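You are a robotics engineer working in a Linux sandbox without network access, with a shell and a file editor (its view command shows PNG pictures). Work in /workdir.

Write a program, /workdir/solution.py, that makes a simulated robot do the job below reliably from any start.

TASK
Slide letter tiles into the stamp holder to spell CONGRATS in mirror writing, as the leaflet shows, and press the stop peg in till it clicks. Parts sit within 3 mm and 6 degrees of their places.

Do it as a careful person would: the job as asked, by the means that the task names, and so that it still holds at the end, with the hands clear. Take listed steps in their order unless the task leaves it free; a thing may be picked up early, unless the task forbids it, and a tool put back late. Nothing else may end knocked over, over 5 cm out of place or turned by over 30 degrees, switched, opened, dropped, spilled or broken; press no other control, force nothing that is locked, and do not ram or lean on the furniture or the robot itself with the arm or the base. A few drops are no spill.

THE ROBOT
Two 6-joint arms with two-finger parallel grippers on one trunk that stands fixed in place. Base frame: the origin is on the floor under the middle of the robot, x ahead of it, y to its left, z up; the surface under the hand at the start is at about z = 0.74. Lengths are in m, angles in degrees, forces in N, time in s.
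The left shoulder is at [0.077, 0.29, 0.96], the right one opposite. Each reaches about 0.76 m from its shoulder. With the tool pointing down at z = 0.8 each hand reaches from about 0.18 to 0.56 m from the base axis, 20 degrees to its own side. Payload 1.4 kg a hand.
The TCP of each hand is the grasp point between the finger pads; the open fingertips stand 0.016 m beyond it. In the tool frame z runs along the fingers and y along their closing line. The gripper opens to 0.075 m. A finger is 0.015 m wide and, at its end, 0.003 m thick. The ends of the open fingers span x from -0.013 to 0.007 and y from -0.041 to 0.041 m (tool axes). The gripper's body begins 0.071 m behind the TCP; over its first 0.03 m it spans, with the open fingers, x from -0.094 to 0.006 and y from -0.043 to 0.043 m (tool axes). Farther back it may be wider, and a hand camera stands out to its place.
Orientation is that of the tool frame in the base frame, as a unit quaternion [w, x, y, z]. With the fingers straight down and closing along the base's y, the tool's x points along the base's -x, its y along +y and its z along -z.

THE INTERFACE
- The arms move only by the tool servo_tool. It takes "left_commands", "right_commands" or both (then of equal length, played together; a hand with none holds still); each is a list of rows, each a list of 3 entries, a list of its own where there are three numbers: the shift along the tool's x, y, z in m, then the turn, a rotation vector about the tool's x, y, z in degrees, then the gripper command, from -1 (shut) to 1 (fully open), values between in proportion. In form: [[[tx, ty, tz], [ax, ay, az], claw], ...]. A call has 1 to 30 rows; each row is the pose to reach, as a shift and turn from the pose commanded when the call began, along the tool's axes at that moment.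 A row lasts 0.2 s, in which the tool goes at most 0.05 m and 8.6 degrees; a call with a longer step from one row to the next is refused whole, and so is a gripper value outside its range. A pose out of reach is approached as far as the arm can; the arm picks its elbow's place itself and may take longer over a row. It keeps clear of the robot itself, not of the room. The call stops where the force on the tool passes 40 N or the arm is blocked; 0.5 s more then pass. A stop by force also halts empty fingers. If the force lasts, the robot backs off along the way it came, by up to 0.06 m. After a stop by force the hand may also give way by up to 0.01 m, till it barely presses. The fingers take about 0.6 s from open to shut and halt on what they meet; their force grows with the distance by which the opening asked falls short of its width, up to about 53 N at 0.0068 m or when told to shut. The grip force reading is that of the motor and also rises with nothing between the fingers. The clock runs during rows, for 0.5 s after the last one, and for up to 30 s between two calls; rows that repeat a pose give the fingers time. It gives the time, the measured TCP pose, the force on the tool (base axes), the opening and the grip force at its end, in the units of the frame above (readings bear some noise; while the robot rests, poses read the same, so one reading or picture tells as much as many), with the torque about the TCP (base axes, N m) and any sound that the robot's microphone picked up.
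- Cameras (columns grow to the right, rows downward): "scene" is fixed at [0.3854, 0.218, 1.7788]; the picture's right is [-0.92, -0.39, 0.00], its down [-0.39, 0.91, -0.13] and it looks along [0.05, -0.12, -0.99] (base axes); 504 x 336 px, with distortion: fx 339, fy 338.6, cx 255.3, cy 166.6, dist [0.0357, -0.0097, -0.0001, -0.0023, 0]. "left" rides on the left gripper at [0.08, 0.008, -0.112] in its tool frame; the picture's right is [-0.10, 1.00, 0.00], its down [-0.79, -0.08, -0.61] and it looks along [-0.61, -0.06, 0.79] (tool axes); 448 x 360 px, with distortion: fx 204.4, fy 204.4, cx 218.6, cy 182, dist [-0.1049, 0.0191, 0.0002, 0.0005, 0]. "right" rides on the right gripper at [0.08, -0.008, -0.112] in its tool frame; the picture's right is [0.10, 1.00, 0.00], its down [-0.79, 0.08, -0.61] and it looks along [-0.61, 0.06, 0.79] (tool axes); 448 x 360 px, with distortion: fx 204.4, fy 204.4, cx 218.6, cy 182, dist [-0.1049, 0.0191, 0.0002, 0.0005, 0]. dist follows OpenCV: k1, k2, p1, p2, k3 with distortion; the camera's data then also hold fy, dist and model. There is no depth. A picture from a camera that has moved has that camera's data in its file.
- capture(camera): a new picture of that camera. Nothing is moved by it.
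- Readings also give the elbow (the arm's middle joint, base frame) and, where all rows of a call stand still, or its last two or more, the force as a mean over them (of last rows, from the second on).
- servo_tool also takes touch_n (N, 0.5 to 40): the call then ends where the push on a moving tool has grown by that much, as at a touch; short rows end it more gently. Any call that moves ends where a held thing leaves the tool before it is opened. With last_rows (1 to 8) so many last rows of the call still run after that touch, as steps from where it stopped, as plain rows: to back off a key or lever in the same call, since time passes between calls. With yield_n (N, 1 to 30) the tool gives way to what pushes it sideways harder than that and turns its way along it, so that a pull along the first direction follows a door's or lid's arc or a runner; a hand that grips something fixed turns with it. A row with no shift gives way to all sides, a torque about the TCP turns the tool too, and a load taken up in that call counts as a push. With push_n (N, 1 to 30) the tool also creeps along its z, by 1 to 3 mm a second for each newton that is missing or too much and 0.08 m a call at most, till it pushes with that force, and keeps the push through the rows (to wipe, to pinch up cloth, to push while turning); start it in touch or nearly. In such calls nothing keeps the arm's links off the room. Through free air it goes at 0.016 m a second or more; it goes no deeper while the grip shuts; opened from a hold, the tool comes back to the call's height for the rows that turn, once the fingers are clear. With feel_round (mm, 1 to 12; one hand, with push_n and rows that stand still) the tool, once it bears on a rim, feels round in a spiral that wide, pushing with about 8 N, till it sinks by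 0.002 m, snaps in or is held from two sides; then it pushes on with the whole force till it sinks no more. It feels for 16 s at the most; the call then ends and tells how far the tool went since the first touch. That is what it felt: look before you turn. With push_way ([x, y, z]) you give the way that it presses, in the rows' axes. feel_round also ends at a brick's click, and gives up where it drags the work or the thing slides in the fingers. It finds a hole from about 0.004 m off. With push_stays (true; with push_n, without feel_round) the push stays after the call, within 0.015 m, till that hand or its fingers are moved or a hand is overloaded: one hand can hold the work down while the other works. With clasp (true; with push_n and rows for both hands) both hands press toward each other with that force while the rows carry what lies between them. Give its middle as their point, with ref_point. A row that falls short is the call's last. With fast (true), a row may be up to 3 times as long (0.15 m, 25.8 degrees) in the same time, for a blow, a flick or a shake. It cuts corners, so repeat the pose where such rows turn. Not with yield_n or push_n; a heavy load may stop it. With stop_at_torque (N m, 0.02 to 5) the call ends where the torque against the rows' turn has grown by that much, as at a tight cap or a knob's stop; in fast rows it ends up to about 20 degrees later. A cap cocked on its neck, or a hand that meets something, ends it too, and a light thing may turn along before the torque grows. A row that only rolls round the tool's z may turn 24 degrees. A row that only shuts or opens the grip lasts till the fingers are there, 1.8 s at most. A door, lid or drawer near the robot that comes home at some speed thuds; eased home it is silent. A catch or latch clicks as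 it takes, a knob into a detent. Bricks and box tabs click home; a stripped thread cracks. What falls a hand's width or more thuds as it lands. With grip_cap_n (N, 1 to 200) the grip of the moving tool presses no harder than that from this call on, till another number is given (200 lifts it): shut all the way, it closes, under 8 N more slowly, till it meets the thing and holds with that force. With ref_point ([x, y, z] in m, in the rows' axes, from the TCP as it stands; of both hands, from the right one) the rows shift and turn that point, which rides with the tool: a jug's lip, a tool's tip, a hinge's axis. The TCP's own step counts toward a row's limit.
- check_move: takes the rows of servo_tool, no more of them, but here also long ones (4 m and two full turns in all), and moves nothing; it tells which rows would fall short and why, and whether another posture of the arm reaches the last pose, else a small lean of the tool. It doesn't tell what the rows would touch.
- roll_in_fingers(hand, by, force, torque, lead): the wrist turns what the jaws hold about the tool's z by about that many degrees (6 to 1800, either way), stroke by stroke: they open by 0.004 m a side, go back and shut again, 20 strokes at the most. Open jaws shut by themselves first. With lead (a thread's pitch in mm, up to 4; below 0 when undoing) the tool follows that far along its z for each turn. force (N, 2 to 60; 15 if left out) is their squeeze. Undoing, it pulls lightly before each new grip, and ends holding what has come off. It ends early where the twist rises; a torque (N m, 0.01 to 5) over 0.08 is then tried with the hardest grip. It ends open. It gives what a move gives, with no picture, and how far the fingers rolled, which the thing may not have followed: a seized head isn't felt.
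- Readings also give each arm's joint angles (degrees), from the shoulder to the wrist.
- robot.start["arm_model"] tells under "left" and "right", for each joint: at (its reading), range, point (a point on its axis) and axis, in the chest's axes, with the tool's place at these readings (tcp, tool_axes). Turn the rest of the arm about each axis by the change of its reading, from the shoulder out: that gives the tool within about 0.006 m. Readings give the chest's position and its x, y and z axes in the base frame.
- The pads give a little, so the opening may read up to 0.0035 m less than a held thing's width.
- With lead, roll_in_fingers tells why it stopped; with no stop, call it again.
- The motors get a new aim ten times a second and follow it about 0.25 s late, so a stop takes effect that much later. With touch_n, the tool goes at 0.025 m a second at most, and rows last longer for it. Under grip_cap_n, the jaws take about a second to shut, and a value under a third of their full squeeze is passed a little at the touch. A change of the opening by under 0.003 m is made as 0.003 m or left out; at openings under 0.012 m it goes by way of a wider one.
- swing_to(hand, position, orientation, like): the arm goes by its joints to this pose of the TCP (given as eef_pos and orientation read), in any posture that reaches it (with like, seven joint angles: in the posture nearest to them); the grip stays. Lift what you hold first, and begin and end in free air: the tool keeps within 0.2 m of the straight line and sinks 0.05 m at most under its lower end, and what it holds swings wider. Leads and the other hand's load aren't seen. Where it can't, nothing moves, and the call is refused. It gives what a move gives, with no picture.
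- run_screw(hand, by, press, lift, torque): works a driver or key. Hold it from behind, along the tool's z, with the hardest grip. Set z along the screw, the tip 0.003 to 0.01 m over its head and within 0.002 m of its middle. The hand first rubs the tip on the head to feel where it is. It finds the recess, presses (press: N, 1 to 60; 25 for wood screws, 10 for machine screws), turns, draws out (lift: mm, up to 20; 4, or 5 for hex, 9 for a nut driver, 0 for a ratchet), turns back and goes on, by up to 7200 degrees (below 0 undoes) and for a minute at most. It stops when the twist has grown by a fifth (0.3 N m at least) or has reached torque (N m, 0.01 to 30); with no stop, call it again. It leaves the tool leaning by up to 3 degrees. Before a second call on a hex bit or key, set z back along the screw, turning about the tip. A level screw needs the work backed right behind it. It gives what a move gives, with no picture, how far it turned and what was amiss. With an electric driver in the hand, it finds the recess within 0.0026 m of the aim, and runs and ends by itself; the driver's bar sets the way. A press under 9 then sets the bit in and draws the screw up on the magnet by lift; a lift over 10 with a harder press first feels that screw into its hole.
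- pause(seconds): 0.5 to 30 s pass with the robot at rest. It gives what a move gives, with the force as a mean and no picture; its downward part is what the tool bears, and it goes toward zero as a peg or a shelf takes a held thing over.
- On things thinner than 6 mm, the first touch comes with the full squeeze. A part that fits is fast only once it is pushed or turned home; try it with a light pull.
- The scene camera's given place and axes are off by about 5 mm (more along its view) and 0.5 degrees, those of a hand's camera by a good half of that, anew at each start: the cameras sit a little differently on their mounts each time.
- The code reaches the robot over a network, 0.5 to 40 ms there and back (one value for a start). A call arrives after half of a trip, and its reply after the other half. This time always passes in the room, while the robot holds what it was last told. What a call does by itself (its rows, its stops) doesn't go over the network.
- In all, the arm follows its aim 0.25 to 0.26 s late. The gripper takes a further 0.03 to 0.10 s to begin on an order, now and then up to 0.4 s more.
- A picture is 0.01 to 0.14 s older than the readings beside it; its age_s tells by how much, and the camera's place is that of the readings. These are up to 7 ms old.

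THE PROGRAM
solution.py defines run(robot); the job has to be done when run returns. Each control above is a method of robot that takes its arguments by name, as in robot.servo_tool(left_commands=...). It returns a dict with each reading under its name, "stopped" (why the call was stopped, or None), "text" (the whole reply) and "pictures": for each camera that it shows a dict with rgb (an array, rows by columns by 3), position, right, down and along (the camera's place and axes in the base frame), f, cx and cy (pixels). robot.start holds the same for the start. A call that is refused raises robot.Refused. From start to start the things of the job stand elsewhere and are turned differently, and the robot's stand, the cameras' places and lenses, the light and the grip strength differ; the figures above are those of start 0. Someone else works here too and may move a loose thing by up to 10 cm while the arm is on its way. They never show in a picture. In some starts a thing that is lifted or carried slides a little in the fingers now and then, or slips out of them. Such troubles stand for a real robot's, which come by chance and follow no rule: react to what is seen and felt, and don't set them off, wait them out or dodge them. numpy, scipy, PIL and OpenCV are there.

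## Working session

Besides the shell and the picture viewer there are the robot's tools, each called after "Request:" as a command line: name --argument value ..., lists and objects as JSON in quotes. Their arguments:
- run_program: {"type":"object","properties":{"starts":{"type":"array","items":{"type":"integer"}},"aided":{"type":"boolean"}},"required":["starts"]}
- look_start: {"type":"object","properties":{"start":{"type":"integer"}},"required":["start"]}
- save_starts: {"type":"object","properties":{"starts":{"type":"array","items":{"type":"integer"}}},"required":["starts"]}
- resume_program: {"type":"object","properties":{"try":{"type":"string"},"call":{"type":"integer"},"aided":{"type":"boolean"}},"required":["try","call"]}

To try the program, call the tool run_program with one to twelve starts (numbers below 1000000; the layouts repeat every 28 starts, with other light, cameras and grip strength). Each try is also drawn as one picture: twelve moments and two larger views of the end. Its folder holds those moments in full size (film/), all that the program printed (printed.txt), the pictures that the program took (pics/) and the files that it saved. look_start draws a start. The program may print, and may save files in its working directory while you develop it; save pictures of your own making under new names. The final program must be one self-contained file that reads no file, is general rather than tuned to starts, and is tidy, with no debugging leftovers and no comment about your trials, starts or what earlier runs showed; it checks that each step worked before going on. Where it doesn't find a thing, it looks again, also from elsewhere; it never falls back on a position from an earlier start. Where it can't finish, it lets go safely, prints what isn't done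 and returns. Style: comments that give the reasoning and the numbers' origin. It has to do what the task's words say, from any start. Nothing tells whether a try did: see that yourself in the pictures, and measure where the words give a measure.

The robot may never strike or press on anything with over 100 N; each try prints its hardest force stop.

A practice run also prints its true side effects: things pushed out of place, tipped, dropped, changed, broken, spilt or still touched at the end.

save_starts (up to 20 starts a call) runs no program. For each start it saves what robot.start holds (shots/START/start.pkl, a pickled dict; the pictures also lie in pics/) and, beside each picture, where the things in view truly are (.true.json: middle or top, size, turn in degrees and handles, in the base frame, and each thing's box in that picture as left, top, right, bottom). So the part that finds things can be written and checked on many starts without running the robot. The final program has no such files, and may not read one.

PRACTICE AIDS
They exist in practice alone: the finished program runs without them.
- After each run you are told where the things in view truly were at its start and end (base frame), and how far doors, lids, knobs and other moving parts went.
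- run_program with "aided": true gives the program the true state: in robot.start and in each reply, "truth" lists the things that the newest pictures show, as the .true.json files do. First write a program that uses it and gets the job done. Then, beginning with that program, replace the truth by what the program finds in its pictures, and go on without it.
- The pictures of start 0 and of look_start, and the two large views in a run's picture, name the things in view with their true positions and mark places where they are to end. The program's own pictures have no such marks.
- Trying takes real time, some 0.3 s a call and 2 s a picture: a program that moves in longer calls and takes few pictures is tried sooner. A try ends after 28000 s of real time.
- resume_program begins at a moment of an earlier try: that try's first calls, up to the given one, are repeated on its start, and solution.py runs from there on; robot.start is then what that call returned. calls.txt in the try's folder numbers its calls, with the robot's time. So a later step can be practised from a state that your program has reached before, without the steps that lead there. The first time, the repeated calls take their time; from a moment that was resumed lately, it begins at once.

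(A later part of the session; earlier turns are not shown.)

```bash
cd /workdir; cat dev/parts/g_job.py
```

```text
# -------------------------------------------------------------------------- the job

# Views for the left hand (x, y, z, yaw, tilt, lean); the right one's mirror them. They keep
# high and near the robot, and turn the wrist every way, which brings out the arm's errors.
SURVEY = [(270, 190, 160, 0, -5, 0), (330, 170, 130, 70, 5, -15), (400, 130, 125, -5, 18, 0),
          (400, 60, 115, 60, 0, -22), (410, -10, 115, -115, 0, 22), (310, 80, 110, -30, -20, 0),
          (290, -30, 150, -75, 5, 5), (400, -50, 150, -30, 15, -15)]
SUBSETS = [list(some) for n in range(1, 5) for some in itertools.combinations(range(6), n)]
LEAST_STEP = np.array([0.15, 0.45, 0.45, 0.45, 0.45, 0.45])  # of a joint that breaks loose
# How closely a thing is lined up over its seat (x, y, z and the turns about them): half
# of the play that the pin has in its hole, or a tile's foot between the bay's walls.
PEG_TOLERANCE, TILE_TOLERANCE = (0.8, 0.8, 2, 1.5, 1.5, 10), (2, 0.7, 2, 1.5, 1.5, 1.5)


class Job:
    def __init__(self, robot):
        self.robot, self.world = robot, World(robot.start)
        self.plan = Planner(self.world)
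        self.arms = {hand: Arm(robot, hand) for hand in SIDE}
        self.picture, self.views = None, []
        self.done, self.lost, self.taken_from = set(), {}, {}
        self.holder_lost, self.upset, self.jammed = True, False, None
        self.home, self.draws, self.fumbles = None, 0, 0

    # ---- moving

    def tool(self, arm):
        return self.world.tool(arm.hand, arm.q, arm.aim)

    def glide(self, arm, tool, step=10):
        arm.follow(self.plan.line(arm.hand, arm.q, tool, step))

    def rise(self, arm, height=28):
        self.glide(arm, raised(self.tool(arm), height))

    def travel(self, arm, tool):
        arm.follow(self.plan.route(arm.hand, arm.q, tool, max(arm.width, arm.opening)))

    def fold(self, arm, q):
        """Go straight by the joints; only for ways high above the table."""
        arm.follow(np.linspace(arm.q, q, int(np.abs(q - arm.q).max() / 5) + 3)[1:])

    def park(self, arm):
        """Fold an arm up over its own foot, out of the other's way."""
        if not arm.parked:
            q = np.array([10.0 * SIDE[arm.hand], -15, 85, 80, 0, 0])
            if self.plan.wall:
                self.travel(arm, self.world.tool(arm.hand, q))
            else:
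                self.fold(arm, q)
            arm.swing(q)
            arm.parked = True

    def use(self, hand):
        self.park(self.arms["left" if hand == "right" else "right"])
        return self.arms[hand]

    def settle(self, arm, goal, point, tolerance):
        """Nudge a frame that rides on the tool to the goal; tells whether it was there already.

        The joints stick and slip, so only those few are moved that help the most.
        """
        for nudges in range(8):
            miss = twist(inv(self.tool(arm) @ point) @ goal) / tolerance
            if np.abs(miss).max() < 1:
                break
            moves = jacobian(arm.hand, arm.q, point) / np.reshape(tolerance, (6, 1))
            steps = np.zeros((len(SUBSETS), 6))
            for step, some in zip(steps, SUBSETS):
                best = np.linalg.lstsq(moves[:, some], miss, rcond=None)[0]
                step[some] = np.sign(best) * np.maximum(np.abs(best), LEAST_STEP[some])
            scatter = (steps != 0) @ (LEAST_STEP / 3 * norm(moves.T)) ** 2
            arm.nudge(steps[np.argmin(norm(miss - steps @ moves.T) ** 2 + scatter)])
        return nudges == 0

    def flex(self, arm, point, force):
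        """How far each joint's command must run ahead for a force (N) at a point of the tool."""
        moves = self.tool(arm)[:3, :3] @ jacobian(arm.hand, arm.q, frame(point))[:3]
        return np.degrees(force @ moves) / 1000 / STIFFNESS

    # ---- looking

    def snap(self, arm):
        arm.rest()
        reply = self.robot.capture(camera=arm.hand)
        arm.listen(reply)
        self.picture = Picture(reply["pictures"][arm.hand], arm)
        self.views.append(View(reply["pictures"][arm.hand], arm))
        return self.world.update(self.picture)

    def confirm(self, arm, *names):
        """Take a picture, and make sure that it shows these things where they should be."""
        shares = self.snap(arm)
        for name in names:
            if shares.get(name, 0) <= SEEN:
                if name == "holder":
                    self.holder_lost = True
                elif self.world.carrier(name) != arm.hand:
                    self.lose(name, self.world.pose(name))
                raise Trouble(f"{name} is not where it should be")

    def lose(self, name, pose):
        self.plan.vacated.append(pose[:3, 3])
        self.lost[name] = len(self.views), pose[None, :2, 3]
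        del self.world.places[name]

    def survey(self):
        """Look the table over with both hands, and find the holder and the wall."""
        world, plan, pictures = self.world, self.plan, []
        if "holder" in world.places:
            believed = world.pose("holder")
            world.shake("holder", 60, 20)
        for hand, s in SIDE.items():
            arm = self.use(hand)
            arm.opening = 0
            self.park(arm)
            for view in SURVEY:  # after a failure, the views are varied
                change = min(plan.doubt, 1) * plan.random.uniform(-1, 1, 6) * (25, 25, 0, 15, 0, 0)
                x, y, z, yaw, tilt, lean = (view + change) * (1, s, 1, s, 1, s)
                self.fold(arm, backward(hand, hanging((x, y, z), yaw, tilt, lean), LOW[2]))
                self.snap(arm)
                pictures.append(self.picture)
        self.holder_lost = world.find_holder(pictures) < FOUND
        for picture in pictures:
            world.update(picture)
        plan.wall = world.find_wall(pictures, [*plan.ground(), (60, 380), (60, -380)])
        if self.holder_lost:
            raise Trouble("the holder was not found")
        if self.home is None or norm((world.pose("holder") - believed)[:3, 3]) > 20:
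            self.home, self.draws = world.pose("holder"), 3

    def search(self, name):
        """Look, view by view, at what has not been seen well since the thing went missing."""
        world, plan = self.world, self.plan
        since, around = self.lost.get(name, (0, plan.ground()))
        spots = combinations(range(135, 790, 30), range(-495, 500, 30), [10]).T
        weights = np.exp(-norm(spots[:, None, :2] - around).min(1) / 100)
        for _ in range(10):
            for view in self.views[since:]:
                tool = world.tool(view.hand, view.q, view.aim)
                weights *= 1 - plan.sight(view, tool[None], spots)[0]
            since = len(self.views)
            lenses = {view.hand: view for view in self.views}.values()
            choices = [plan.viewpoint(view, spots, weights) for view in lenses]
            _, hand, tool = max(choices, key=lambda choice: choice[0])
            arm = self.use(hand)
            self.travel(arm, tool)
            self.snap(arm)
            if not world.carrier(name) and world.find_in_holder(self.picture, name) < FOUND:
                del world.places[name]
            if world.carrier(name):
                return self.confirm(arm, name)
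        self.lost[name] = since, plan.ground()
        raise Trouble(f"{name} was not found")

    # ---- handling

    def approach(self, arm, name, hold, back, point, opening):
        """Bring the hand to a pose on a thing, from a pose farther back; both in its frame.

        The hand is aimed by this point of the thing.
        """
        world, plan = self.world, self.plan
        pose, point = world.pose(name), frame(point)
        blind = plan.blind(arm.hand, pose @ np.array([hold, back]), name).any()
        self.travel(arm, plan.overlook(arm.hand, arm.q, name) if blind else pose @ back)
        self.confirm(arm, name)
        now = world.pose(name) @ hold
        if (norm((now - pose @ hold)[:3, 3]) > 15
                or np.isinf(plan.cost(arm.hand, now[None], min(opening, NARROW), [name], 0))):
            raise Trouble(f"the way to {name} has changed")
        if opening != arm.opening:
            arm.grip(opening)
        if blind:
            self.travel(arm, world.pose(name) @ back)
        rider = inv(hold) @ point
        self.settle(arm, world.pose(name) @ back @ rider, rider, (3, 3, 8, 3, 3, 4))
        self.glide(arm, world.pose(name) @ hold, 5)
        for _ in range(3):
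            self.confirm(arm, *([] if blind or not opening else [name]))
            if self.settle(arm, world.pose(name) @ point, rider, (2, 2, 1.5, 2, 2, 3)):
                break

    def clasp(self, arm, name, hold, opening):
        """Bring the open hand down round a thing and shut it."""
        arm.opening = opening
        self.approach(arm, name, hold, raised(hold, 30), (*hold[:2, 3], 0), opening)
        arm.grip(0)

    def draw(self, goal):
        """Draw the holder along the table by its flanks."""
        world, (hand, hold) = self.world, self.plan.haul(goal)
        arm = self.use(hand)
        self.clasp(arm, "holder", hold, FULL_WIDTH)
        if abs(arm.width - 2 * FLANK) > 6:
            raise Trouble("the fingers missed the holder")
        # It weighs about 17 N. With a third of that taken off, some 5 N make it slide.
        pose, pull = world.pose("holder"), 2
        hold, way = inv(pose) @ self.tool(arm), unit((goal - pose)[:3, 3])
        left = (goal - pose)[:3, 3] @ way
        while left > 5 and pull < 13:
            q = world.joints(hand, frame(-way * max(left - 10, 0)) @ goal @ hold)
            arm.bear(q, self.flex(arm, TIP * Z, pull * way + 6 * Z), 5 * (q - arm.q))
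            pose = self.tool(arm) @ inv(hold)
            before, left = left, (goal - pose)[:3, 3] @ way
            pull += left > before - 4
        arm.relax()
        arm.grip(FULL_WIDTH)
        self.plan.vacated.extend(apply(world.pose("holder"), HOLDER.corners))
        world.put("holder", frame((*pose[:2, 3], 0), heading(pose) * Z), flat(4, 2))
        self.rise(arm, 35)
        self.confirm(arm, "holder")
        if (goal - world.pose("holder"))[:3, 3] @ way > 25:
            raise Trouble("the holder did not come all the way")

    def make_handy(self):
        """If the holder stands too far off or too near the wall, draw it to a better place."""
        self.draws -= 1
        goal = self.plan.handier()
        if goal is not None:
            self.draw(goal)
        self.draws = 0

    def restore(self):
        """Bring the holder back, since nothing may end over 50 mm from where it stood."""
        way = (self.home - self.world.pose("holder"))[:3, 3]
        if norm(way) < 40:
            return self.done.add("holder")
        for short in (0, 15, 30):
            goal = frame(-short * unit(way)) @ self.home
            if self.plan.haul(goal):
                return self.draw(goal)
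        raise Trouble("the holder cannot be put back")

    def take(self, name):
        """Pick a thing up; a tile that no grip can reach is dragged nearer instead."""
        world, plan = self.world, self.plan
        choice = plan.grip(name)
        if not choice and name == "peg":
            raise Trouble("no grip can bring the peg to its hole")
        if not choice:
            return self.drag(name)
        arm, hold = self.use(choice[0]), choice[1]
        roomy = plan.clearance((world.pose(name) @ hold)[None], WIDE + 8, skip=[name])[0] > 3
        self.clasp(arm, name, hold, WIDE if roomy else NARROW)
        pose = world.pose(name)
        if not 17 < arm.width < 26:
            self.lose(name, pose)
            raise Trouble(f"the fingers missed {name}")
        if name == "peg":  # being round, it counts as square to the jaws
            pose = pose @ turn(Z, heading(inv(pose) @ self.tool(arm) @ turn(Y, 180)))
        plan.vacated.append(pose[:3, 3])
        if world.carrier(name) == "room":
            self.taken_from[name] = pose
        # The jaws centre it and square it up, about all but their closing line.
        local = inv(self.tool(arm)) @ pose
        local[1, 3] = 0
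        local = local @ frame(rotation=np.degrees(np.cross(local[1, :3], np.round(local[1, :3]))))
        blind = plan.blind(arm.hand, self.tool(arm)[None], name)[0]
        world.put(name, local, np.full(6, 0.4), arm.hand)
        world.shake(name, 3 if blind else 1, 0.5)
        self.fumbles = 0
        self.rise(arm)
        if not blind:
            self.confirm(arm, name)

    def drag(self, name):
        """Drag a tile by its top. Pressed near its rear edge, it does not tip."""
        world, way = self.world, self.plan.way_in(name)
        spot = world.pose(name)[:3, 3] + LETTER_Z * Z - 8 * unit(way)
        hand, tool = self.plan.poise(name, spot, way)
        arm, back = self.use(hand), inv(world.pose(name))
        arm.opening = WIDE  # shut fingers would hide it
        hover = back @ raised(tool, HOVER)
        self.approach(arm, name, hover, back @ tool @ BACK, apply(back, spot[None])[0], 0)
        tool = raised(world.pose(name) @ hover, -HOVER)
        q = world.joints(hand, tool)
        # Under 4 N, the joints' friction could lift the fingers off it.
        flex = self.flex(arm, TIP * Z, 2 * unit(way) - 4 * Z)
        arm.follow(np.vstack([np.linspace(arm.q, q, 5), np.linspace(q, q + flex, 12),
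                              self.plan.line(hand, q, frame(way) @ tool, 4) + flex]))
        self.rise(arm, 40)
        self.lose(name, frame(way) @ world.pose(name))
        arm.grip(WIDE)
        self.snap(arm)

    def put_down(self, arm, name, pose):
        """Lower a held thing onto a pose in the room, and leave it there."""
        world = self.world
        self.glide(arm, raised(pose, -3) @ inv(world.local(name)), 5)
        now = world.pose(name, self.tool(arm))
        arm.grip(NARROW)
        world.put(name, frame((*now[:2, 3], pose[2, 3]), heading(now) * Z), flat(2, 2))
        self.rise(arm)

    def stand_down(self, arm, name):
        """Stand a held tile where the next grip can seat it."""
        pose = self.plan.stopover(arm.hand, name)
        self.travel(arm, raised(pose, 25) @ inv(self.world.local(name)))
        self.snap(arm)
        if self.plan.room_at(pose[None, :3, 3], [name])[0] > 26:  # nothing has turned up there
            self.put_down(arm, name, pose)
            self.confirm(arm, name)

    def seat(self, name):
        """Bring a held thing over its seat and put it in."""
        world, arm = self.world, self.use(self.world.carrier(name))
        costs = self.plan.seating(arm.hand, name, inv(world.local(name))[None], 0)
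        if np.isinf(costs).all() or (self.fumbles >= 2 and name != "peg"):  # not with this grip
            return self.put_back(arm, name) if name == "peg" else self.stand_down(arm, name)
        seat = self.plan.seats(name)[costs.argmin()]

        def goal(z, x=0):
            return world.pose("holder") @ frame((x, 0, z)) @ seat

        def tool(z, x=0):
            return goal(z, x) @ inv(world.local(name))

        # It is lined up 4 mm above the hole's rim, or the bay's walls. The knob passes
        # the last tile by under 2 mm, so it comes down a little farther off.
        above, aside, tolerance = ((PIN + 4, 4, PEG_TOLERANCE) if name == "peg"
                                   else (8, 0, TILE_TOLERANCE))
        self.travel(arm, tool(above + 22, aside))
        self.confirm(arm, "holder", name)
        for _ in range(3):
            self.glide(arm, tool(above, aside), 6)
            for _ in range(4):
                self.confirm(arm, "holder", name)
                if self.settle(arm, goal(above), world.local(name), tolerance):
                    break
            arm.clicked = False  # only a click from now on counts
            self.glide(arm, tool(PIN - 5 if name == "peg" else -2), 3)
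            x, y, z = self.felt(arm, name)
            if name == "peg":
                # The pin has 1.5 mm of play in the hole's mouth, which is about 1 mm deep.
                play = 2 if z < FLOOR - 0.5 else 1.3
                if np.hypot(x - HOLE, y) < play and self.press(arm, name):
                    return self.let_go(arm, name, seat, (0.2, 0.2, 1, 0, 0, 0))
                if self.felt(arm, name)[2] > FLOOR - 3:  # the pin stands beside the hole
                    world.touch(name, arm.hand, arm.q, arm.aim, FLOOR)
            elif z > WALL_TOP - 1:
                world.touch(name, arm.hand, arm.q, arm.aim, WALL_TOP)
            elif x < END - 2 and abs(y) < 3.5:
                pose = frame((x - SET_X) * X) @ seat
                return self.let_go(arm, name, pose, (1.5, 0.7, 0, 0, 0, 2))
        raise Trouble(f"{name} did not go into its seat")

    def felt(self, arm, name):
        """Look at a held thing that has touched the holder; gives its place there."""
        self.world.shake(name, 0.5, 0.5)
        self.world.shake("holder", 0.3, 0.2)
        self.confirm(arm, "holder", name)
        return (inv(self.world.pose("holder")) @ self.world.pose(name, self.tool(arm)))[:3, 3]

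    def let_go(self, arm, name, pose, spread):
        """Leave a thing at a pose in the holder."""
        self.world.put(name, pose, spread, "holder")
        arm.grip(NARROW)
        self.rise(arm)
        self.confirm(arm, name)

    def press(self, arm, name):
        """Press the held peg down, ever harder, till it clicks; False if it stands on the rim.

        In the hole it gives by over 1 mm between 9 and 18 N. On the rim it does not, and
        a harder push would tip it between the jaws.
        """
        q, flex = arm.q, self.flex(arm, self.world.local(name)[:3, 3], -Z)
        heights, stuck = [], False
        with contextlib.suppress(Trouble):  # the robot stops the arm at a reading of 40 N
            for force in range(9, 37, 3):
                arm.thrust(q, flex, force)
                heights.append(self.tool(arm)[2, 3])
                stuck = force >= 18 + 6 * self.plan.doubt and np.ptp(heights) < 0.6
                if arm.clicked or stuck:
                    break
            arm.relax()
        if not arm.clicked and not stuck:
            raise Trouble("the peg did not click")
        return arm.clicked

    def slide(self, name):
        """Push a tile along the slot, up against the stop or the tile before it."""
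        world = self.world
        hand, pusher = self.plan.push(name)
        arm = self.use(hand)

        def goal(x, z=0):
            return world.pose("holder") @ frame((x, 0, FLOOR + z))

        arm.opening = WIDE
        self.travel(arm, goal(world.local(name)[0, 3] + RUN_UP, 30) @ pusher)
        self.confirm(arm, "holder", name)
        arm.grip(0)
        x = world.local(name)[0, 3] + RUN_UP
        self.glide(arm, goal(x, 16) @ pusher, 6)
        self.settle(arm, goal(x, 16), inv(pusher), (3, 2.5, 4, 4, 4, 5))
        self.glide(arm, goal(x) @ pusher, 6)
        # The soft arm turns 25 mm into about 10 N, too little to shift the holder if
        # the tile jams; 18 mm past its place press it home.
        before = np.inf
        while x < before - 3:
            self.glide(arm, goal(max(x - 25, PLACES[name] - 18)) @ pusher, 8)
            before, x = x, (inv(world.pose("holder")) @ self.tool(arm) @ inv(pusher))[0, 3]
        world.put(name, frame((max(x, PLACES[name]), 0, FLOOR)), (3, 0.5, 0, 0, 0, 1), "holder")
        world.shake("holder", 1, 0.5)
        self.glide(arm, goal(x + 6) @ pusher, 6)
        self.rise(arm, 35)
        arm.opening = WIDE
        self.travel(arm, self.plan.overlook(hand, arm.q, name))
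        self.confirm(arm, "holder")
        world.find_in_holder(self.picture, name)
        self.confirm(arm, name)
        x = world.local(name)[0, 3]
        if x > LIP_END + HALF - 2:  # not yet under the lips, so it can be lifted out
            self.jammed = name
        if x > PLACES[name] + min(1.5 + self.plan.doubt, 3):
            raise Trouble(f"{name} stopped short of its place")
        # From now on its letter helps to place the holder.
        world.put(name, frame((PLACES[name], 0, FLOOR)), (0.5, 0.5, 0, 0, 0, 0.5), "holder")
        self.done.add(name)

    def recover(self):
        """Lift the working hand clear, and find out whether it still holds its thing."""
        self.upset = False
        for arm in self.arms.values():
            if arm.parked:
                continue
            arm.rest()
            name = self.world.held(arm.hand)
            if name and not (arm.opening == 0 and 15 < arm.width < 34):
                self.lose(name, self.world.pose(name, self.tool(arm)))
            elif name:
                self.world.shake(name, 4, 10)
                self.fumbles += 1
            if not self.world.held(arm.hand) and arm.opening == 0 and arm.width > 5:
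                arm.grip(min(arm.width + 16, FULL_WIDTH))
            self.rise(arm, np.clip(85 - self.tool(arm)[2, 3], 0, 45))
            arm.swing(arm.q)
            self.snap(arm)

    def put_back(self, arm, name):
        """Take a held thing back to where it stood, closely enough for the peg's pin."""
        world, pose = self.world, self.taken_from[name]
        self.travel(arm, raised(pose, 30) @ inv(world.local(name)))
        self.snap(arm)
        self.glide(arm, raised(pose, PIN + 4) @ inv(world.local(name)), 6)
        self.settle(arm, raised(pose, PIN + 4), world.local(name), PEG_TOLERANCE)
        self.put_down(arm, name, pose)

    # ---- the order of things

    def clicked(self):
        return any(arm.clicked for arm in self.arms.values())

    def advance(self, name):
        """Take the next step towards having a thing in its place."""
        carrier = self.world.carrier(name)
        if self.upset:
            self.recover()
        elif self.holder_lost:
            self.survey()
        elif name == "holder":
            self.restore()
        elif carrier in SIDE:
            self.seat(name)
        elif self.draws:
            self.make_handy()
        elif carrier is None:
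            self.search(name)
        elif carrier == "holder" and name == "peg" and self.clicked():
            self.done.add(name)
        elif carrier == "room" or name in ("peg", self.jammed):
            self.jammed = None
            self.take(name)
        else:
            self.slide(name)

    def finish(self, name):
        """Work on a thing till it is in its place, or till eight steps have failed."""
        self.plan.doubt = 0
        for _ in range(40):
            try:
                self.advance(name)
            except Trouble as trouble:
                print(trouble)
                self.plan.doubt, self.upset = self.plan.doubt + 0.5, True
            if name in self.done or self.plan.doubt >= 4:
                break
        return name in self.done

    def run(self):
        """Go through the leaflet's steps. However they end, empty the hands and fold them away."""
        parts = [*WORD, "peg"]
        if not all(self.finish(name) for name in parts):
            print("Not put in:", ", ".join(name for name in parts if name not in self.done))
        elif not self.finish("holder"):
            print("The holder is loaded, but not back where it stood")
        if self.upset:
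            with contextlib.suppress(Trouble):
                self.recover()
        for hand in SIDE:
            with contextlib.suppress(Trouble):
                if self.world.held(hand):
                    self.put_back(self.use(hand), self.world.held(hand))
        for arm in self.arms.values():
            with contextlib.suppress(Trouble):
                self.park(arm)


def run(robot):
    Job(robot).run()
```

```bash
cd /workdir; sh dev/mk.sh; rm -f /workdir/trace.txt; ls; cat dev/parts/e_plan.py
```

```text
dev
pics
runs
shots
solution.py
start0
# ------------------------------------------------------------------------- planning

NARROW, WIDE = 38, 54  # openings: 8 or 16 mm to spare on either side of a tile or the knob
SET_X = 104  # a tile is set down as near the bay's wide mouth as it stands safely
RUN_UP = 9  # the fingers come down this far behind a tile that they are to push
HOVER = 6  # and are lined up this high over one that they are to drag
BACK = frame((0, 0, -35))  # the tool drawn back along its fingers
MIDDLE = np.array([400, 0, 0])  # both arms reach this easily
# The plate that the arms stand on, their feet, and the points of a hand that the robot
# keeps clear of these; fitted to what check_move allows.
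TRUNK = Solid(box(-200, 163, -600, 600, 50, 120),
              *(prism(arc(60, y, 60, 60), 100, 300) for y in (-300, 300)))
GUARD = np.vstack([ribs(FULL_WIDTH, 4), box(-93, 6, -63, 63, -70, -50),
                   box(-68, -20, -24, 24, -200, -100), box(72, 98, -10, 10, -132, -108)])
WRIST, WRIST_BULK = np.array([-TCP, -TCP - LINKS[4]]), 75  # its two motors, in tool axes


def trunk_gap(hand, q):
    """How far the robot itself takes a hand to be from its body; it goes by the readings."""
    return TRUNK.distance(apply(forward(hand, q), GUARD)).min(-1)


def raised(pose, height):
    return frame(np.multiply.outer(height, Z)) @ pose


def fingertips(yaw, tilt, lean, height):
    """Tool poses with the lowest part of the shut fingertips at this height over the origin."""
    poses = hanging((0, 0, 0), yaw, tilt, lean)
    corners = apply(poses, ribs(0, 2))
    lowest = corners[..., 2:] < corners[..., 2:].min(1, keepdims=True) + 0.5
    return frame(height * Z - (corners * lowest).sum(1) / lowest.sum(1)) @ poses


def grips(name):
    """Tool poses, in a thing's frame, that hold it; and a cost, least when nearly upright.

    The fingertips stay 8.5 mm above its underside, which is 4 mm clear of the bay's walls.
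    """
    yaws, xs, heights = {"peg": (range(0, 360, 15), [0], (PIN + 8.5, PIN + 12.5)),
                         "holder": ((0, 180), range(-80, 41, 20), [8.5])}.get(
                             name, (range(0, 360, 90), [0], [8.5]))
    yaw, tilt, x, height = combinations(yaws, range(-30, 51, 5), xs, heights)
    # The knob ends next to a tile, so the wedge of each finger is centred on it.
    shift = np.clip(2 - tilt / 10, -1, 2) * (name == "peg")
    poses = hanging(np.outer(x, X), yaw, tilt) @ frame(np.outer(shift, X) + (6 - TIP) * Z)
    lowest = apply(poses, finger(0))[..., 2].min(-1)
    cost = ((tilt - 5) / 35) ** 2 + np.abs(x) / 100 + (height - heights[0]) / 8
    return raised(poses, height - lowest), cost


def pushers():
    """Poses of the shut fingers against a tile's rear face, in its frame; and a cost.

    Side by side they push it squarely. Their tips ride just above the holder's lips. A
    flank that overhangs the tile bears on its top edge and tends to ride up over it.
    """
    yaw, tilt, lean = combinations(range(0, 360, 15), range(-30, 46, 15), range(-30, 31, 15))
    poses = fingertips(yaw, tilt, lean, 8)
    x, y, z = np.moveaxis(apply(poses, ribs(0, 77)), -1, 0)
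    tips = apply(poses, ribs(0, 2)[ribs(0, 2)[:, 2] == TIP])[..., 0].min(1)
    x[z > TILE_TOP] = np.inf
    front = x < x.min(1, keepdims=True) + 1
    poses[:, 0, 3] += HALF - x.min(1)
    poses[:, 1, 3] -= (y * front).sum(1) / front.sum(1)
    overhang = np.arctan2(np.maximum(tips - x.min(1), 0), TILE_TOP - 8)
    askew = 2 * np.sin(np.radians(yaw)) ** 2 + ((tilt - 5) / 45) ** 2 + (lean / 30) ** 2
    return poses, askew + 8 * np.sin(overhang) ** 2


PUSHERS = pushers()


class Trouble(Exception):
    """A step cannot be done, or did not go as planned."""


class Planner:
    """Chooses poses of a hand, by reach and by clearance from what the world holds.

    Costs share one scale: 3 at a joint's limit or an obstacle, 1 for 35 degrees of tilt,
    6 for having to stand a tile down and take it anew.
    """

    def __init__(self, world):
        self.world, self.vacated, self.block, self.wall = world, [], None, None
        self.random, self.doubt = np.random.default_rng(0), 0

    def resting(self):
        """The poses of the things that no hand holds."""
        world = self.world
        return {name: world.pose(name) for name in world.places if world.carrier(name) not in SIDE}

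    def obstacles(self, skip):
        things = self.resting()
        if self.world.carrier("peg") == "room":
            self.block = frame((*things["peg"][:2, 3], 0))
        solids = [(SOLIDS[name], pose) for name, pose in things.items() if name not in skip]
        return solids + [(BLOCK, self.block)] * (self.block is not None)

    def room_at(self, spots, skip):
        """How far spots on the table are from all things."""
        return np.min([solid.distance(apply(inv(pose), spots * (1, 1, 0) + 2 * Z))
                       for solid, pose in self.obstacles(skip)], 0)

    def ground(self):
        """Points of the table where things of the job stand or stood."""
        points = [apply(pose, SOLIDS[name].corners if name == "holder" else np.zeros((1, 3)))
                  for name, pose in self.resting().items()]
        return np.vstack(self.vacated + points)[:, :2]

    def beyond(self, points, robot=True):
        """How far points lie outside the area that these, and the robot's front, span."""
        front = [(60, 300), (60, -300), (400, 130), (400, -130)] * robot
        fence = ConvexHull([*self.ground(), *front]).equations
        return (points[..., :2] @ fence[:, :2].T + fence[:, 2]).max(-1)

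    def clearance(self, tools, width, held=None, skip=()):
        """The least gap between the hand, with what it holds, and anything else."""
        parts = [*gripper(width), CAMERA]
        if held:
            parts.append(apply(self.world.local(held), SOLIDS[held].corners))
        hand = Solid(*parts)
        points = apply(tools, hand.corners)
        # Outside that area stand the walls and the leaflet, which leans back by 20 degrees.
        gap = np.minimum(points[..., 2], 40 + 0.36 * points[..., 2] - self.beyond(points)).min(-1)
        out, wall = self.wall
        bulk = np.hstack([points @ out, apply(tools, WRIST) @ out + WRIST_BULK]).max(-1)
        gap = np.minimum(gap, wall - bulk)
        for solid, pose in self.obstacles(skip):
            local = inv(pose) @ tools
            near = norm(local[:, :2, 3]) < 300
            if near.any():
                gaps = (hand.distance(apply(inv(local[near]), solid.corners)),
                        solid.distance(apply(local[near], hand.corners)))
                gap[near] = np.minimum(gap[near], np.hstack(gaps).min(-1))
        return gap

    def strain(self, hand, tools, spare=2):
        """How near to its limits the arm is at each pose; inf out of reach."""
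        q = self.world.joints(hand, tools)
        short = norm(self.world.tool(hand, q)[..., :3, 3] - tools[..., :3, 3])
        least = np.minimum(slack(q), trunk_gap(hand, q) - 4)
        return np.where((least > spare) & (short < 1), 3 * np.exp(-np.abs(least) / 12), np.inf)

    def cost(self, hand, tools, width, skip, spare=2):
        """The same with the nearness of obstacles added; inf without that many mm to spare."""
        cost = self.strain(hand, tools, spare)
        reached = np.isfinite(cost)
        if reached.any():
            gap = self.clearance(tools[reached], width, skip=skip)
            cost[reached] += np.where(gap > spare, 3 * np.exp(-np.abs(gap) / 4), np.inf)
        return cost

    def blind(self, hand, tools, name):
        """From which of these poses the robot's plate hides a thing."""
        cameras = (tools @ self.world.lens(hand))[..., :3, 3]
        return PLATE.entry(self.world.pose(name)[:3, 3] + PINCH, cameras, 6) < 1

    def choose(self, costs):
        """The hand and index of the least cost, or None. After failures, chance has a say."""
        costs = {hand: cost + self.doubt * self.random.random(cost.shape)
                 for hand, cost in costs.items()}
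        hand = min(costs, key=lambda hand: costs[hand].min())
        return (hand, costs[hand].argmin()) if np.isfinite(costs[hand].min()) else None

    def line(self, hand, q, tool, step):
        """Joint angles that take the TCP straight to a pose; the joints share the turn evenly."""
        world = self.world
        start, end = world.tool(hand, q)[:3, 3], world.joints(hand, tool)
        n = int(max(norm(tool[:3, 3] - start) / step, np.abs(end - q).max() / step * 3.5)) + 1
        poses = world.tool(hand, np.linspace(q, end, n + 1)[1:])
        poses[:, :3, 3] = np.linspace(start, tool[:3, 3], n + 1)[1:]
        return np.clip(world.joints(hand, poses), LOW, HIGH)

    def route(self, hand, q, tool, width):
        """The lowest way up, across and down to a pose that keeps 14 mm clear, or else the best."""
        start, held, routes = self.world.tool(hand, q), self.world.held(hand), []
        for height, inwards in itertools.product((0, 70, 95, 130, 180), (0, 0.5)):
            up, over = (raised(pose, max(0, height - pose[2, 3])) for pose in (start, tool))
            half = self.world.tool(hand, self.world.joints(hand, np.array([up, over])).mean(0))
            half[:3, 3] = (up + over)[:3, 3] / 2
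            half[:2, 3] += inwards * (MIDDLE - half[:3, 3])[:2]
            legs = [q[None]]
            for pose in (up, half, over, tool):
                legs.append(self.line(hand, legs[-1][-1], pose, 20))
            across = np.vstack([legs[1][-1], *legs[2:4]])
            gap = self.clearance(self.world.tool(hand, across), width, held)
            gap = min(gap.min(), trunk_gap(hand, across).min())
            # Short waits at the corners keep them from being cut when the path is smoothed.
            path = [legs[1], [legs[1][-1]] * 2, *legs[2:4], [legs[3][-1]] * 2, legs[4]]
            routes.append((gap - height / 100 - inwards, np.vstack(path)))
            if gap > 14:
                break
        return max(routes, key=lambda route: route[0])[1]

    def seats(self, name):
        """Where a thing goes in, in the holder's frame, each way round that will do."""
        if name == "peg":
            return frame((HOLE, 0, FLOOR - PIN), np.outer(range(0, 360, 15), Z))
        return frame((SET_X, 0, FLOOR), np.outer((0, 180) if name in REVERSIBLE else (0,), Z))

    def seating(self, hand, name, holds, spare=2):
        """The cost of seating a thing, each way round (rows), with each of these grips.

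        A picture tells depth poorly, so the camera had better not look across the slot.
        """
        seats = self.seats(name)[:, None]
        sight = unit((seats @ holds @ self.world.lens(hand) - seats)[..., :3, 3])
        tools = (self.world.pose("holder") @ seats @ holds).reshape(-1, 4, 4)
        # With the round peg, most of these poses are the same.
        _, some, like = np.unique(tools.round(2) + 0, True, True, axis=0)
        costs = [self.cost(hand, tools[some], width, [name], spare) for width in (2 * HALF, NARROW)]
        return np.max(costs, 0)[like].reshape(sight.shape[:2]) + 2 * sight[..., 1] ** 2

    def grip(self, name):
        """The hand and grip to take a thing with, best one that can seat it too; or None."""
        holds, own = grips(name)
        tools, costs = self.world.pose(name) @ holds, {}
        above = raised(tools, 30)
        detour = np.inf if name == "peg" else 6  # the peg cannot be stood down on the way
        for hand in SIDE:
            costs[hand] = own + self.cost(hand, tools, NARROW, [name])
            costs[hand] += np.minimum(self.seating(hand, name, holds).min(0), detour)
            costs[hand] += 4 * (self.blind(hand, tools, name) | self.blind(hand, above, name))
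            costs[hand][np.isinf(self.strain(hand, above, -2))] = np.inf
        choice = self.choose(costs)
        return choice and (choice[0], holds[choice[1]])

    def stopover(self, hand, name):
        """Where to stand a held tile down so that the next grip can seat it."""
        holds, own = grips(name)
        x, y, yaw = self.random.uniform((200, -350, 0), (620, 350, 360), (6000, 3)).T
        poses = frame(np.transpose([x, y, 0 * x]), np.outer(yaw, Z))
        spots = poses[:, :3, 3]  # open fingers need 36 mm round a tile's middle
        poses = poses[(self.room_at(spots, [name]) > 36) & (self.beyond(spots, False) < 0)][:250]
        cost = self.cost(hand, poses @ inv(self.world.local(name)), NARROW, [name])
        later = {other: own + self.seating(other, name, holds).min(0) for other in SIDE}
        # All are ranked by reach alone, which is quick; the best of them by clearance too.
        tools = poses[:, None] @ holds
        rough = [later[other] + self.strain(other, tools) for other in SIDE]
        best = np.argsort(cost + np.min(rough, (0, 2)))[:20]
        fine = [later[other] + self.cost(other, tools[best], NARROW, [name]) for other in SIDE]
        cost = cost[best] + np.min(fine, (0, 2))
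        if np.isinf(cost).all():
            raise Trouble(f"no place was found to take {name} from anew")
        return poses[best[cost.argmin()]]

    def way_in(self, name):
        """The way to drag a tile towards the middle that crowds other things least."""
        place = self.world.pose(name)[:3, 3]
        angle, length = combinations(range(-75, 76, 15), (25, 45, 70, 95))
        ways = turn(Z, angle)[:, :3, :3] @ unit(MIDDLE - place) * length[:, None]
        room = self.room_at(place + np.linspace(ways / 4, ways, 7), [name])
        # Its foot sweeps 20 mm round its middle, and open fingers need 36 mm at the end.
        lacks = 23 - room.min(0), 36 - room[-1], self.beyond(place + ways, False) - 5
        crowding = (30, 3, 10) @ np.maximum(lacks, 0)
        return ways[np.argmin(norm(place + ways - MIDDLE) + crowding)]

    def poise(self, name, spot, way):
        """The hand, and its pose with the shut fingertips on a spot, that can go this way."""
        yaw, tilt, lean = combinations(range(0, 360, 15), range(-40, 61, 10), range(-50, 51, 10))
        tools = frame(spot) @ fingertips(yaw, tilt, lean, 0)
        stations = [tools @ BACK, raised(tools, HOVER),
                    *(frame(t * way) @ tools for t in (0, 0.5, 1))]
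        choice = self.choose({
            hand: np.max([self.cost(hand, poses, 0, [name]) for poses in stations], 0)
            + self.strain(hand, raised(tools, -20))  # pressing, the command lies that much lower
            + 3 * self.blind(hand, tools @ BACK, name) + (tilt**2 + lean**2) / 40**2
            for hand in SIDE})
        if not choice:
            raise Trouble(f"{name} is out of reach")
        return choice[0], tools[choice[1]]

    def overlook(self, hand, q, name):
        """A pose, not far from these joint angles, that shows a thing from steeply above."""
        spot = self.world.pose(name)[:3, 3] + PINCH
        yaw, tilt, lean, x, z = combinations(range(0, 360, 15), range(-30, 46, 15),
                                             range(-30, 31, 15), (0, 40), (65, 105))
        tools = hanging(spot, yaw, tilt, lean) @ frame(-np.transpose([x, 0 * x, z]))
        sight = (tools @ self.world.lens(hand))[:, :3, 3] - spot
        cost = self.cost(hand, tools, WIDE, []) + norm(self.world.joints(hand, tools) - q) / 60
        cost += 6 * (1 - unit(sight)[:, 2]) + norm(sight) / 100
        choice = self.choose({hand: np.where(self.blind(hand, tools, name), np.inf, cost)})
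        if not choice:
            raise Trouble(f"{name} cannot be looked at")
        return tools[choice[1]]

    def pushing(self, hand, holder, start, name, skip):
        """The cost of each pusher, for sliding a tile from this x to its place."""
        poses, own = PUSHERS
        ends = [holder @ frame((x, 0, FLOOR)) @ poses for x in (start + RUN_UP, PLACES[name] - 4)]
        return own + np.max([self.cost(hand, end, 0, skip) for end in ends], 0)

    def push(self, name):
        """The hand and pusher that slide a tile from where it is to its place."""
        holder, start = self.world.pose("holder"), self.world.local(name)[0, 3]
        choice = self.choose({hand: self.pushing(hand, holder, start, name, [name, "holder"])
                              for hand in SIDE})
        if not choice:
            raise Trouble(f"no hand can push {name} home")
        return choice[0], PUSHERS[0][choice[1]]

    def hardship(self, holder):
        """The cost of the hardest part of loading the holder, if it stood at this pose."""
        skip = ["holder", *self.world.loaded()]
        costs = [min(self.pushing(hand, holder, SET_X, WORD[0], skip).min() for hand in SIDE)]
        for name in (WORD[-1], "peg"):
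            holds, own = grips(name)
            tools = holder @ self.seats(name)[0] @ holds
            costs.append(min((own + self.cost(hand, tools, NARROW, skip)).min() for hand in SIDE))
        return max(costs)

    def haul(self, goal):
        """The hand and grip to draw the holder to a pose with; None if the way is not free."""
        now, (holds, own) = self.world.pose("holder"), grips("holder")
        skip = ["holder", *self.world.loaded()]
        others = np.vstack([apply(pose, solid.corners) for solid, pose in self.obstacles(skip)])
        way = frame(np.linspace(0, (goal - now)[:3, 3], 9)[1:]) @ now
        corners, (out, wall) = apply(goal, HOLDER.corners), self.wall
        # Towards the robot its end may go 60 mm past the outermost thing: at the worst it
        # then overhangs the table's edge by a quarter of its length.
        if (HOLDER.distance(apply(inv(way), others)).min() < 6 or (corners @ out).max() > wall - 5
                or self.beyond(corners).max() > 20 or self.beyond(corners, False).max() > 60):
            return None
        stations = (now, ["holder"]), (way[3], skip), (goal, skip)
        choice = self.choose({
            hand: np.max([self.cost(hand, pose @ holds, FULL_WIDTH, some)
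                          for pose, some in stations], 0) + own for hand in SIDE})
        return choice and (choice[0], holds[choice[1]])

    def handier(self):
        """A pose nearby where an awkward holder is much easier to load; or None."""
        now, best = self.world.pose("holder"), None
        least = min(self.hardship(now), 100) - 1.5
        for length, angle in itertools.product(range(30, 141, 10), range(0, 360, 5)):
            goal = frame(length * turn(Z, angle)[:3, 0]) @ now
            if (least > 2.5 or best is not None) and self.haul(goal):
                cost = self.hardship(goal) + length / 150
                if cost < least:
                    least, best = cost, goal
        return best

    def sight(self, view, tools, spots):
        """The chance that a tile at each spot would be read from each of these tool poses."""
        lens = self.world.lens(view.hand)
        cameras, local = tools @ lens, apply(inv(tools), spots)
        chance = np.clip((view.detail(cameras[:, None], spots) - 0.25) / 0.25, 0, 0.9)
        chance *= view.shows(apply(inv(lens), local), 25)
        chance[chance > 0] *= view.gripper.entry(lens[:3, 3], local[chance > 0], 10) > 1
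        for row, camera in zip(chance, cameras):
            row[row > 0] *= PLATE.entry(camera[:3, 3], spots[row > 0], 6) > 1
        return chance

    def viewpoint(self, view, spots, weights):
        """The safe pose, of many drawn by chance, that shows most of these spots; and its worth."""
        hand = view.hand
        x, y, z, yaw, tilt, lean = self.random.uniform(
            (200, -400, 70, -110, -25, -25), (700, 400, 160, 110, 35, 25), (2000, 6)).T
        yaw += np.degrees(np.arctan2(y - shoulder(hand)[1], x))
        tools = hanging(np.transpose([x, y, z]), yaw, tilt, lean)
        tools = tools[(self.strain(hand, tools) < 1.5) & (self.beyond(tools[:, :3, 3]) < 20)]
        worth = np.concatenate([self.sight(view, some, spots) @ weights
                                for some in np.array_split(tools, 20)])
        best = np.argsort(-worth)[:100]
        worth = np.where(self.clearance(tools[best], WIDE) > 15, worth[best], -1)
        return worth.max(), hand, tools[best[worth.argmax()]]
```

Request:
run_program --starts '[120,115,117,123,128,129]'

```text
start 120: the program ran to its end; ended at 1046 s after 600 calls; force stops 0; side effects: none; picture: runs/042_start120/film.png
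truly, at the start (base frame, m): stamp holder middle [0.431, 0.024, 0.751], turned 159.0 degrees; letter s tile middle [0.572, -0.061, 0.752], turned -135.0 degrees; letter t tile middle [0.344, -0.12, 0.752], turned 137.0 degrees; letter a tile middle [0.409, -0.11, 0.752], turned 58.0 degrees; letter r tile middle [0.492, -0.136, 0.752], turned -55.0 degrees; letter n tile middle [0.249, -0.291, 0.752], turned 56.0 degrees; letter o tile middle [0.608, 0.007, 0.752], turned -119.0 degrees; letter c tile middle [0.606, 0.14, 0.752], turned 45.0 degrees; teal stop peg middle [0.24, -0.086, 0.761], turned 117.0 degrees; letter y tile middle [0.368, -0.205, 0.752], turned -119.0 degrees; peg block middle [0.24, -0.086, 0.747], turned -153.0 degrees; stamp leaflet middle [0.608, -0.233, 0.873], turned -133.0 degrees; letter e tile middle [0.552, 0.078, 0.752], turned -144.0 degrees
truly, at the end (base frame, m): stamp holder middle [0.431, 0.024, 0.751], turned 159.0 degrees; letter s tile middle [0.515, -0.008, 0.766], turned 159.0 degrees; letter t tile middle [0.495, -0.001, 0.766], turned 159.0 degrees; letter a tile middle [0.475, 0.007, 0.766], turned 159.0 degrees; letter r tile middle [0.454, 0.015, 0.766], turned 159.0 degrees; letter g tile middle [0.434, 0.023, 0.766], turned 159.0 degrees; letter n tile middle [0.414, 0.031, 0.766], turned -21.0 degrees; letter o tile middle [0.393, 0.039, 0.766], turned 159.0 degrees; letter c tile middle [0.373, 0.047, 0.766], turned 159.0 degrees; teal stop peg middle [0.35, 0.055, 0.761], turned 111.0 degrees; letter y tile middle [0.368, -0.205, 0.752], turned -119.0 degrees; stamp leaflet middle [0.608, -0.233, 0.873], turned -133.0 degrees

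start 115: the program ran to its end; ended at 1046 s after 603 calls; force stops 0; side effects: none; picture: runs/042_start115/film.png
truly, at the start (base frame, m): stamp holder middle [0.473, -0.127, 0.751], turned 51.0 degrees; letter s tile middle [0.69, -0.146, 0.752], turned -156.0 degrees; letter t tile middle [0.373, -0.078, 0.752], turned -6.0 degrees; letter a tile middle [0.541, 0.014, 0.752], turned 24.0 degrees; letter r tile middle [0.423, -0.027, 0.752], turned -123.0 degrees; letter g tile middle [0.312, -0.309, 0.752], turned -59.0 degrees; letter n tile middle [0.524, -0.185, 0.752], turned -173.0 degrees; letter o tile middle [0.585, -0.211, 0.752], turned -53.0 degrees; letter c tile middle [0.458, 0.067, 0.752], turned -22.0 degrees; teal stop peg middle [0.34, -0.226, 0.761], turned 153.0 degrees; peg block middle [0.34, -0.226, 0.747], turned -117.0 degrees; letter y tile middle [0.438, -0.276, 0.752], turned -119.0 degrees; lemon bar middle [0.159, -0.407, 0.753], turned -139.0 degrees; red velvet bar middle [0.223, -0.47, 0.753], turned -126.0 degrees
truly, at the end (base frame, m): stamp holder middle [0.473, -0.127, 0.751], turned 51.0 degrees; letter s tile middle [0.417, -0.197, 0.766], turned -129.0 degrees; letter t tile middle [0.431, -0.18, 0.766], turned 51.0 degrees; letter a tile middle [0.444, -0.163, 0.766], turned 51.0 degrees; letter r tile middle [0.458, -0.146, 0.766], turned 51.0 degrees; letter g tile middle [0.472, -0.129, 0.766], turned 51.0 degrees; letter n tile middle [0.485, -0.112, 0.766], turned -129.0 degrees; letter o tile middle [0.499, -0.095, 0.766], turned 51.0 degrees; letter c tile middle [0.513, -0.078, 0.766], turned 51.0 degrees; teal stop peg middle [0.528, -0.06, 0.762], turned -113.0 degrees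; peg block middle [0.34, -0.227, 0.747], turned -117.0 degrees; red velvet bar middle [0.223, -0.47, 0.753], turned -126.0 degrees; lemon bar middle [0.159, -0.407, 0.753], turned -139.0 degrees; letter y tile middle [0.438, -0.276, 0.752], turned -119.0 degrees; blondie middle [0.156, -0.53, 0.753], turned -143.0 degrees
truly, parts that move: pink box inner wall turns from 90 (shut) to 0 (open) degrees: -0 at the start, -0 to -0 on the way, -0 at the end

start 117: the program ran to its end; ended at 1022 s after 585 calls; force stops 0; side effects: none; picture: runs/042_start117/film.png
truly, at the start (base frame, m): stamp holder middle [0.525, 0.104, 0.751], turned -132.0 degrees; letter s tile middle [0.666, 0.038, 0.752], turned -162.0 degrees; letter t tile middle [0.495, -0.081, 0.752], turned -121.0 degrees; letter a tile middle [0.404, -0.052, 0.752], turned 9.0 degrees; letter r tile middle [0.289, -0.045, 0.752], turned 159.0 degrees; letter g tile middle [0.338, -0.16, 0.752], turned 20.0 degrees; letter n tile middle [0.581, -0.107, 0.752], turned -173.0 degrees; letter o tile middle [0.608, -0.025, 0.752], turned -88.0 degrees; letter c tile middle [0.369, -0.113, 0.752], turned 65.0 degrees; teal stop peg middle [0.247, -0.174, 0.761], turned 125.0 degrees; peg block middle [0.247, -0.174, 0.747], turned -145.0 degrees; letter y tile middle [0.438, -0.205, 0.752], turned -119.0 degrees; lemon bar middle [0.159, -0.336, 0.753], turned -139.0 degrees; red velvet bar middle [0.223, -0.4, 0.753], turned -126.0 degrees; letter e tile middle [0.622, 0.078, 0.752], turned -144.0 degrees; blondie middle [0.156, -0.46, 0.753], turned -143.0 degrees
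truly, at the end (base frame, m): stamp holder middle [0.525, 0.104, 0.751], turned -132.0 degrees; letter s tile middle [0.585, 0.171, 0.766], turned -132.0 degrees; letter t tile middle [0.57, 0.155, 0.766], turned -132.0 degrees; letter a tile middle [0.556, 0.139, 0.766], turned -132.0 degrees; letter r tile middle [0.541, 0.122, 0.766], turned -132.0 degrees; letter g tile middle [0.526, 0.106, 0.766], turned -132.0 degrees; letter n tile middle [0.512, 0.09, 0.766], turned -132.0 degrees; letter o tile middle [0.497, 0.074, 0.766], turned -132.0 degrees; letter c tile middle [0.482, 0.058, 0.766], turned -132.0 degrees; teal stop peg middle [0.466, 0.04, 0.761], turned -36.0 degrees; red velvet bar middle [0.223, -0.4, 0.753], turned -126.0 degrees; lemon bar middle [0.159, -0.336, 0.753], turned -139.0 degrees; blondie middle [0.156, -0.46, 0.753], turned -143.0 degrees; peg block middle [0.247, -0.174, 0.747], turned -145.0 degrees; letter y tile middle [0.438, -0.205, 0.752], turned -119.0 degrees
truly, parts that move: pink box inner wall turns from 90 (shut) to 0 (open) degrees: -0 at the start, -0 to -0 on the way, -0 at the end

start 123: the program ran to its end; ended at 925 s after 553 calls; force stops 0; side effects: none; picture: runs/042_start123/film.png
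truly, at the start (base frame, m): stamp holder middle [0.465, 0.056, 0.751], turned 44.0 degrees; letter s tile middle [0.715, 0.059, 0.752], turned -139.0 degrees; letter t tile middle [0.339, -0.165, 0.752], turned 14.0 degrees; letter a tile middle [0.354, -0.052, 0.752], turned 102.0 degrees; letter r tile middle [0.509, 0.189, 0.752], turned 120.0 degrees; letter g tile middle [0.565, 0.022, 0.752], turned 103.0 degrees; letter n tile middle [0.489, -0.1, 0.752], turned -140.0 degrees; letter o tile middle [0.531, -0.051, 0.752], turned -86.0 degrees; letter c tile middle [0.435, 0.181, 0.752], turned 132.0 degrees; teal stop peg middle [0.262, -0.08, 0.761], turned 142.0 degrees; peg block middle [0.262, -0.08, 0.747], turned -128.0 degrees; letter y tile middle [0.438, -0.134, 0.752], turned -119.0 degrees; lemon bar middle [0.159, -0.265, 0.753], turned -139.0 degrees; red velvet bar middle [0.223, -0.329, 0.753], turned -126.0 degrees; letter e tile middle [0.622, 0.148, 0.752], turned -144.0 degrees
truly, at the end (base frame, m): stamp holder middle [0.402, 0.074, 0.751], turned 44.0 degrees; letter s tile middle [0.337, 0.012, 0.766], turned -136.0 degrees; letter t tile middle [0.353, 0.026, 0.766], turned 44.0 degrees; letter a tile middle [0.368, 0.042, 0.766], turned 44.0 degrees; letter r tile middle [0.384, 0.057, 0.766], turned 44.0 degrees; letter g tile middle [0.4, 0.072, 0.766], turned 44.0 degrees; letter n tile middle [0.415, 0.087, 0.766], turned -136.0 degrees; letter o tile middle [0.431, 0.102, 0.766], turned 44.0 degrees; letter c tile middle [0.447, 0.117, 0.766], turned 44.0 degrees; teal stop peg middle [0.464, 0.135, 0.761], turned 171.0 degrees; red velvet bar middle [0.223, -0.329, 0.753], turned -126.0 degrees; blondie middle [0.156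, -0.389, 0.753], turned -143.0 degrees; lemon bar middle [0.159, -0.265, 0.753], turned -139.0 degrees
truly, parts that move: pink box left front ear turns from 90 (shut) to 0 (open) degrees: -0 at the start, -0 to -0 on the way, -0 at the end

start 128: the program ran to its end; ended at 1156 s after 666 calls; force stops 0; side effects: none; picture: runs/042_start128/film.png
truly, at the start (base frame, m): stamp holder middle [0.522, 0.008, 0.751], turned -127.0 degrees; letter s tile middle [0.739, 0.113, 0.752], turned -151.0 degrees; letter t tile middle [0.445, 0.125, 0.752], turned 148.0 degrees; letter a tile middle [0.535, -0.123, 0.752], turned 36.0 degrees; letter r tile middle [0.488, 0.089, 0.752], turned -5.0 degrees; letter g tile middle [0.702, 0.206, 0.752], turned 110.0 degrees; letter n tile middle [0.515, 0.152, 0.752], turned 0.0 degrees; letter o tile middle [0.571, -0.082, 0.752], turned 166.0 degrees; letter c tile middle [0.314, -0.046, 0.752], turned 102.0 degrees; teal stop peg middle [0.371, -0.097, 0.761], turned 109.0 degrees; peg block middle [0.371, -0.097, 0.747], turned -161.0 degrees; letter y tile middle [0.474, -0.17, 0.752], turned -119.0 degrees; lemon bar middle [0.194, -0.301, 0.753], turned -139.0 degrees; red velvet bar middle [0.258, -0.364, 0.753], turned -126.0 degrees; letter e tile middle [0.658, 0.113, 0.752], turned -144.0 degrees; blondie middle [0.191, -0.424, 0.753], turned -143.0 degrees
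truly, at the end (base frame, m): stamp holder middle [0.522, 0.008, 0.751], turned -127.0 degrees; letter s tile middle [0.577, 0.079, 0.766], turned -127.0 degrees; letter t tile middle [0.563, 0.062, 0.766], turned -127.0 degrees; letter a tile middle [0.55, 0.045, 0.766], turned -127.0 degrees; letter r tile middle [0.536, 0.028, 0.766], turned -127.0 degrees; letter g tile middle [0.523, 0.01, 0.766], turned -127.0 degrees; letter n tile middle [0.51, -0.007, 0.766], turned 53.0 degrees; letter o tile middle [0.497, -0.025, 0.766], turned -127.0 degrees; letter c tile middle [0.484, -0.042, 0.766], turned -127.0 degrees; teal stop peg middle [0.469, -0.061, 0.761], turned 162.0 degrees; red velvet bar middle [0.258, -0.364, 0.753], turned -126.0 degrees; lemon bar middle [0.194, -0.301, 0.753], turned -139.0 degrees; blondie middle [0.191, -0.424, 0.753], turned -143.0 degrees; letter y tile middle [0.474, -0.17, 0.752], turned -119.0 degrees; peg block middle [0.371, -0.098, 0.747], turned -161.0 degrees
truly, parts that move: pink box inner wall turns from 90 (shut) to 0 (open) degrees: -0 at the start, -0 to -0 on the way, -0 at the end
S did not go into its seat

start 129: the program ran to its end; ended at 812 s after 482 calls; force stops 0; side effects: none; picture: runs/042_start129/film.png
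truly, at the start (base frame, m): stamp holder middle [0.457, -0.088, 0.751], turned -136.0 degrees; letter s tile middle [0.59, 0.051, 0.752], turned -151.0 degrees; letter t tile middle [0.28, -0.24, 0.752], turned 137.0 degrees; letter a tile middle [0.3, -0.1, 0.752], turned 91.0 degrees; letter r tile middle [0.563, -0.097, 0.752], turned -32.0 degrees; letter g tile middle [0.489, -0.161, 0.752], turned 77.0 degrees; letter n tile middle [0.66, -0.044, 0.752], turned 31.0 degrees; letter o tile middle [0.41, -0.323, 0.752], turned -118.0 degrees; letter c tile middle [0.409, -0.011, 0.752], turned 170.0 degrees; teal stop peg middle [0.336, -0.214, 0.761], turned 154.0 degrees; peg block middle [0.336, -0.214, 0.747], turned -116.0 degrees; letter y tile middle [0.438, -0.276, 0.752], turned -119.0 degrees; lemon bar middle [0.159, -0.407, 0.753], turned -139.0 degrees; red velvet bar middle [0.223, -0.47, 0.753], turned -126.0 degrees; blondie middle [0.156, -0.53, 0.753], turned -143.0 degrees; letter e tile middle [0.622, 0.007, 0.752], turned -144.0 degrees
truly, at the end (base frame, m): stamp holder middle [0.457, -0.088, 0.751], turned -136.0 degrees; letter s tile middle [0.522, -0.025, 0.766], turned -136.0 degrees; letter t tile middle [0.506, -0.04, 0.766], turned -136.0 degrees; letter a tile middle [0.49, -0.055, 0.766], turned -136.0 degrees; letter r tile middle [0.475, -0.07, 0.766], turned -136.0 degrees; letter g tile middle [0.459, -0.085, 0.766], turned -136.0 degrees; letter n tile middle [0.443, -0.101, 0.766], turned 44.0 degrees; letter o tile middle [0.427, -0.116, 0.766], turned -136.0 degrees; letter c tile middle [0.412, -0.131, 0.766], turned -136.0 degrees; teal stop peg middle [0.394, -0.148, 0.761], turned 106.0 degrees; red velvet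 bar middle [0.223, -0.47, 0.753], turned -126.0 degrees; peg block middle [0.333, -0.211, 0.747], turned -116.0 degrees; lemon bar middle [0.159, -0.407, 0.753], turned -139.0 degrees; letter y tile middle [0.438, -0.276, 0.752], turned -119.0 degrees; blondie middle [0.156, -0.53, 0.753], turned -143.0 degrees
truly, parts that move: pink box inner wall turns from 90 (shut) to 0 (open) degrees: -0 at the start, -0 to -0 on the way, -0 at the end
```

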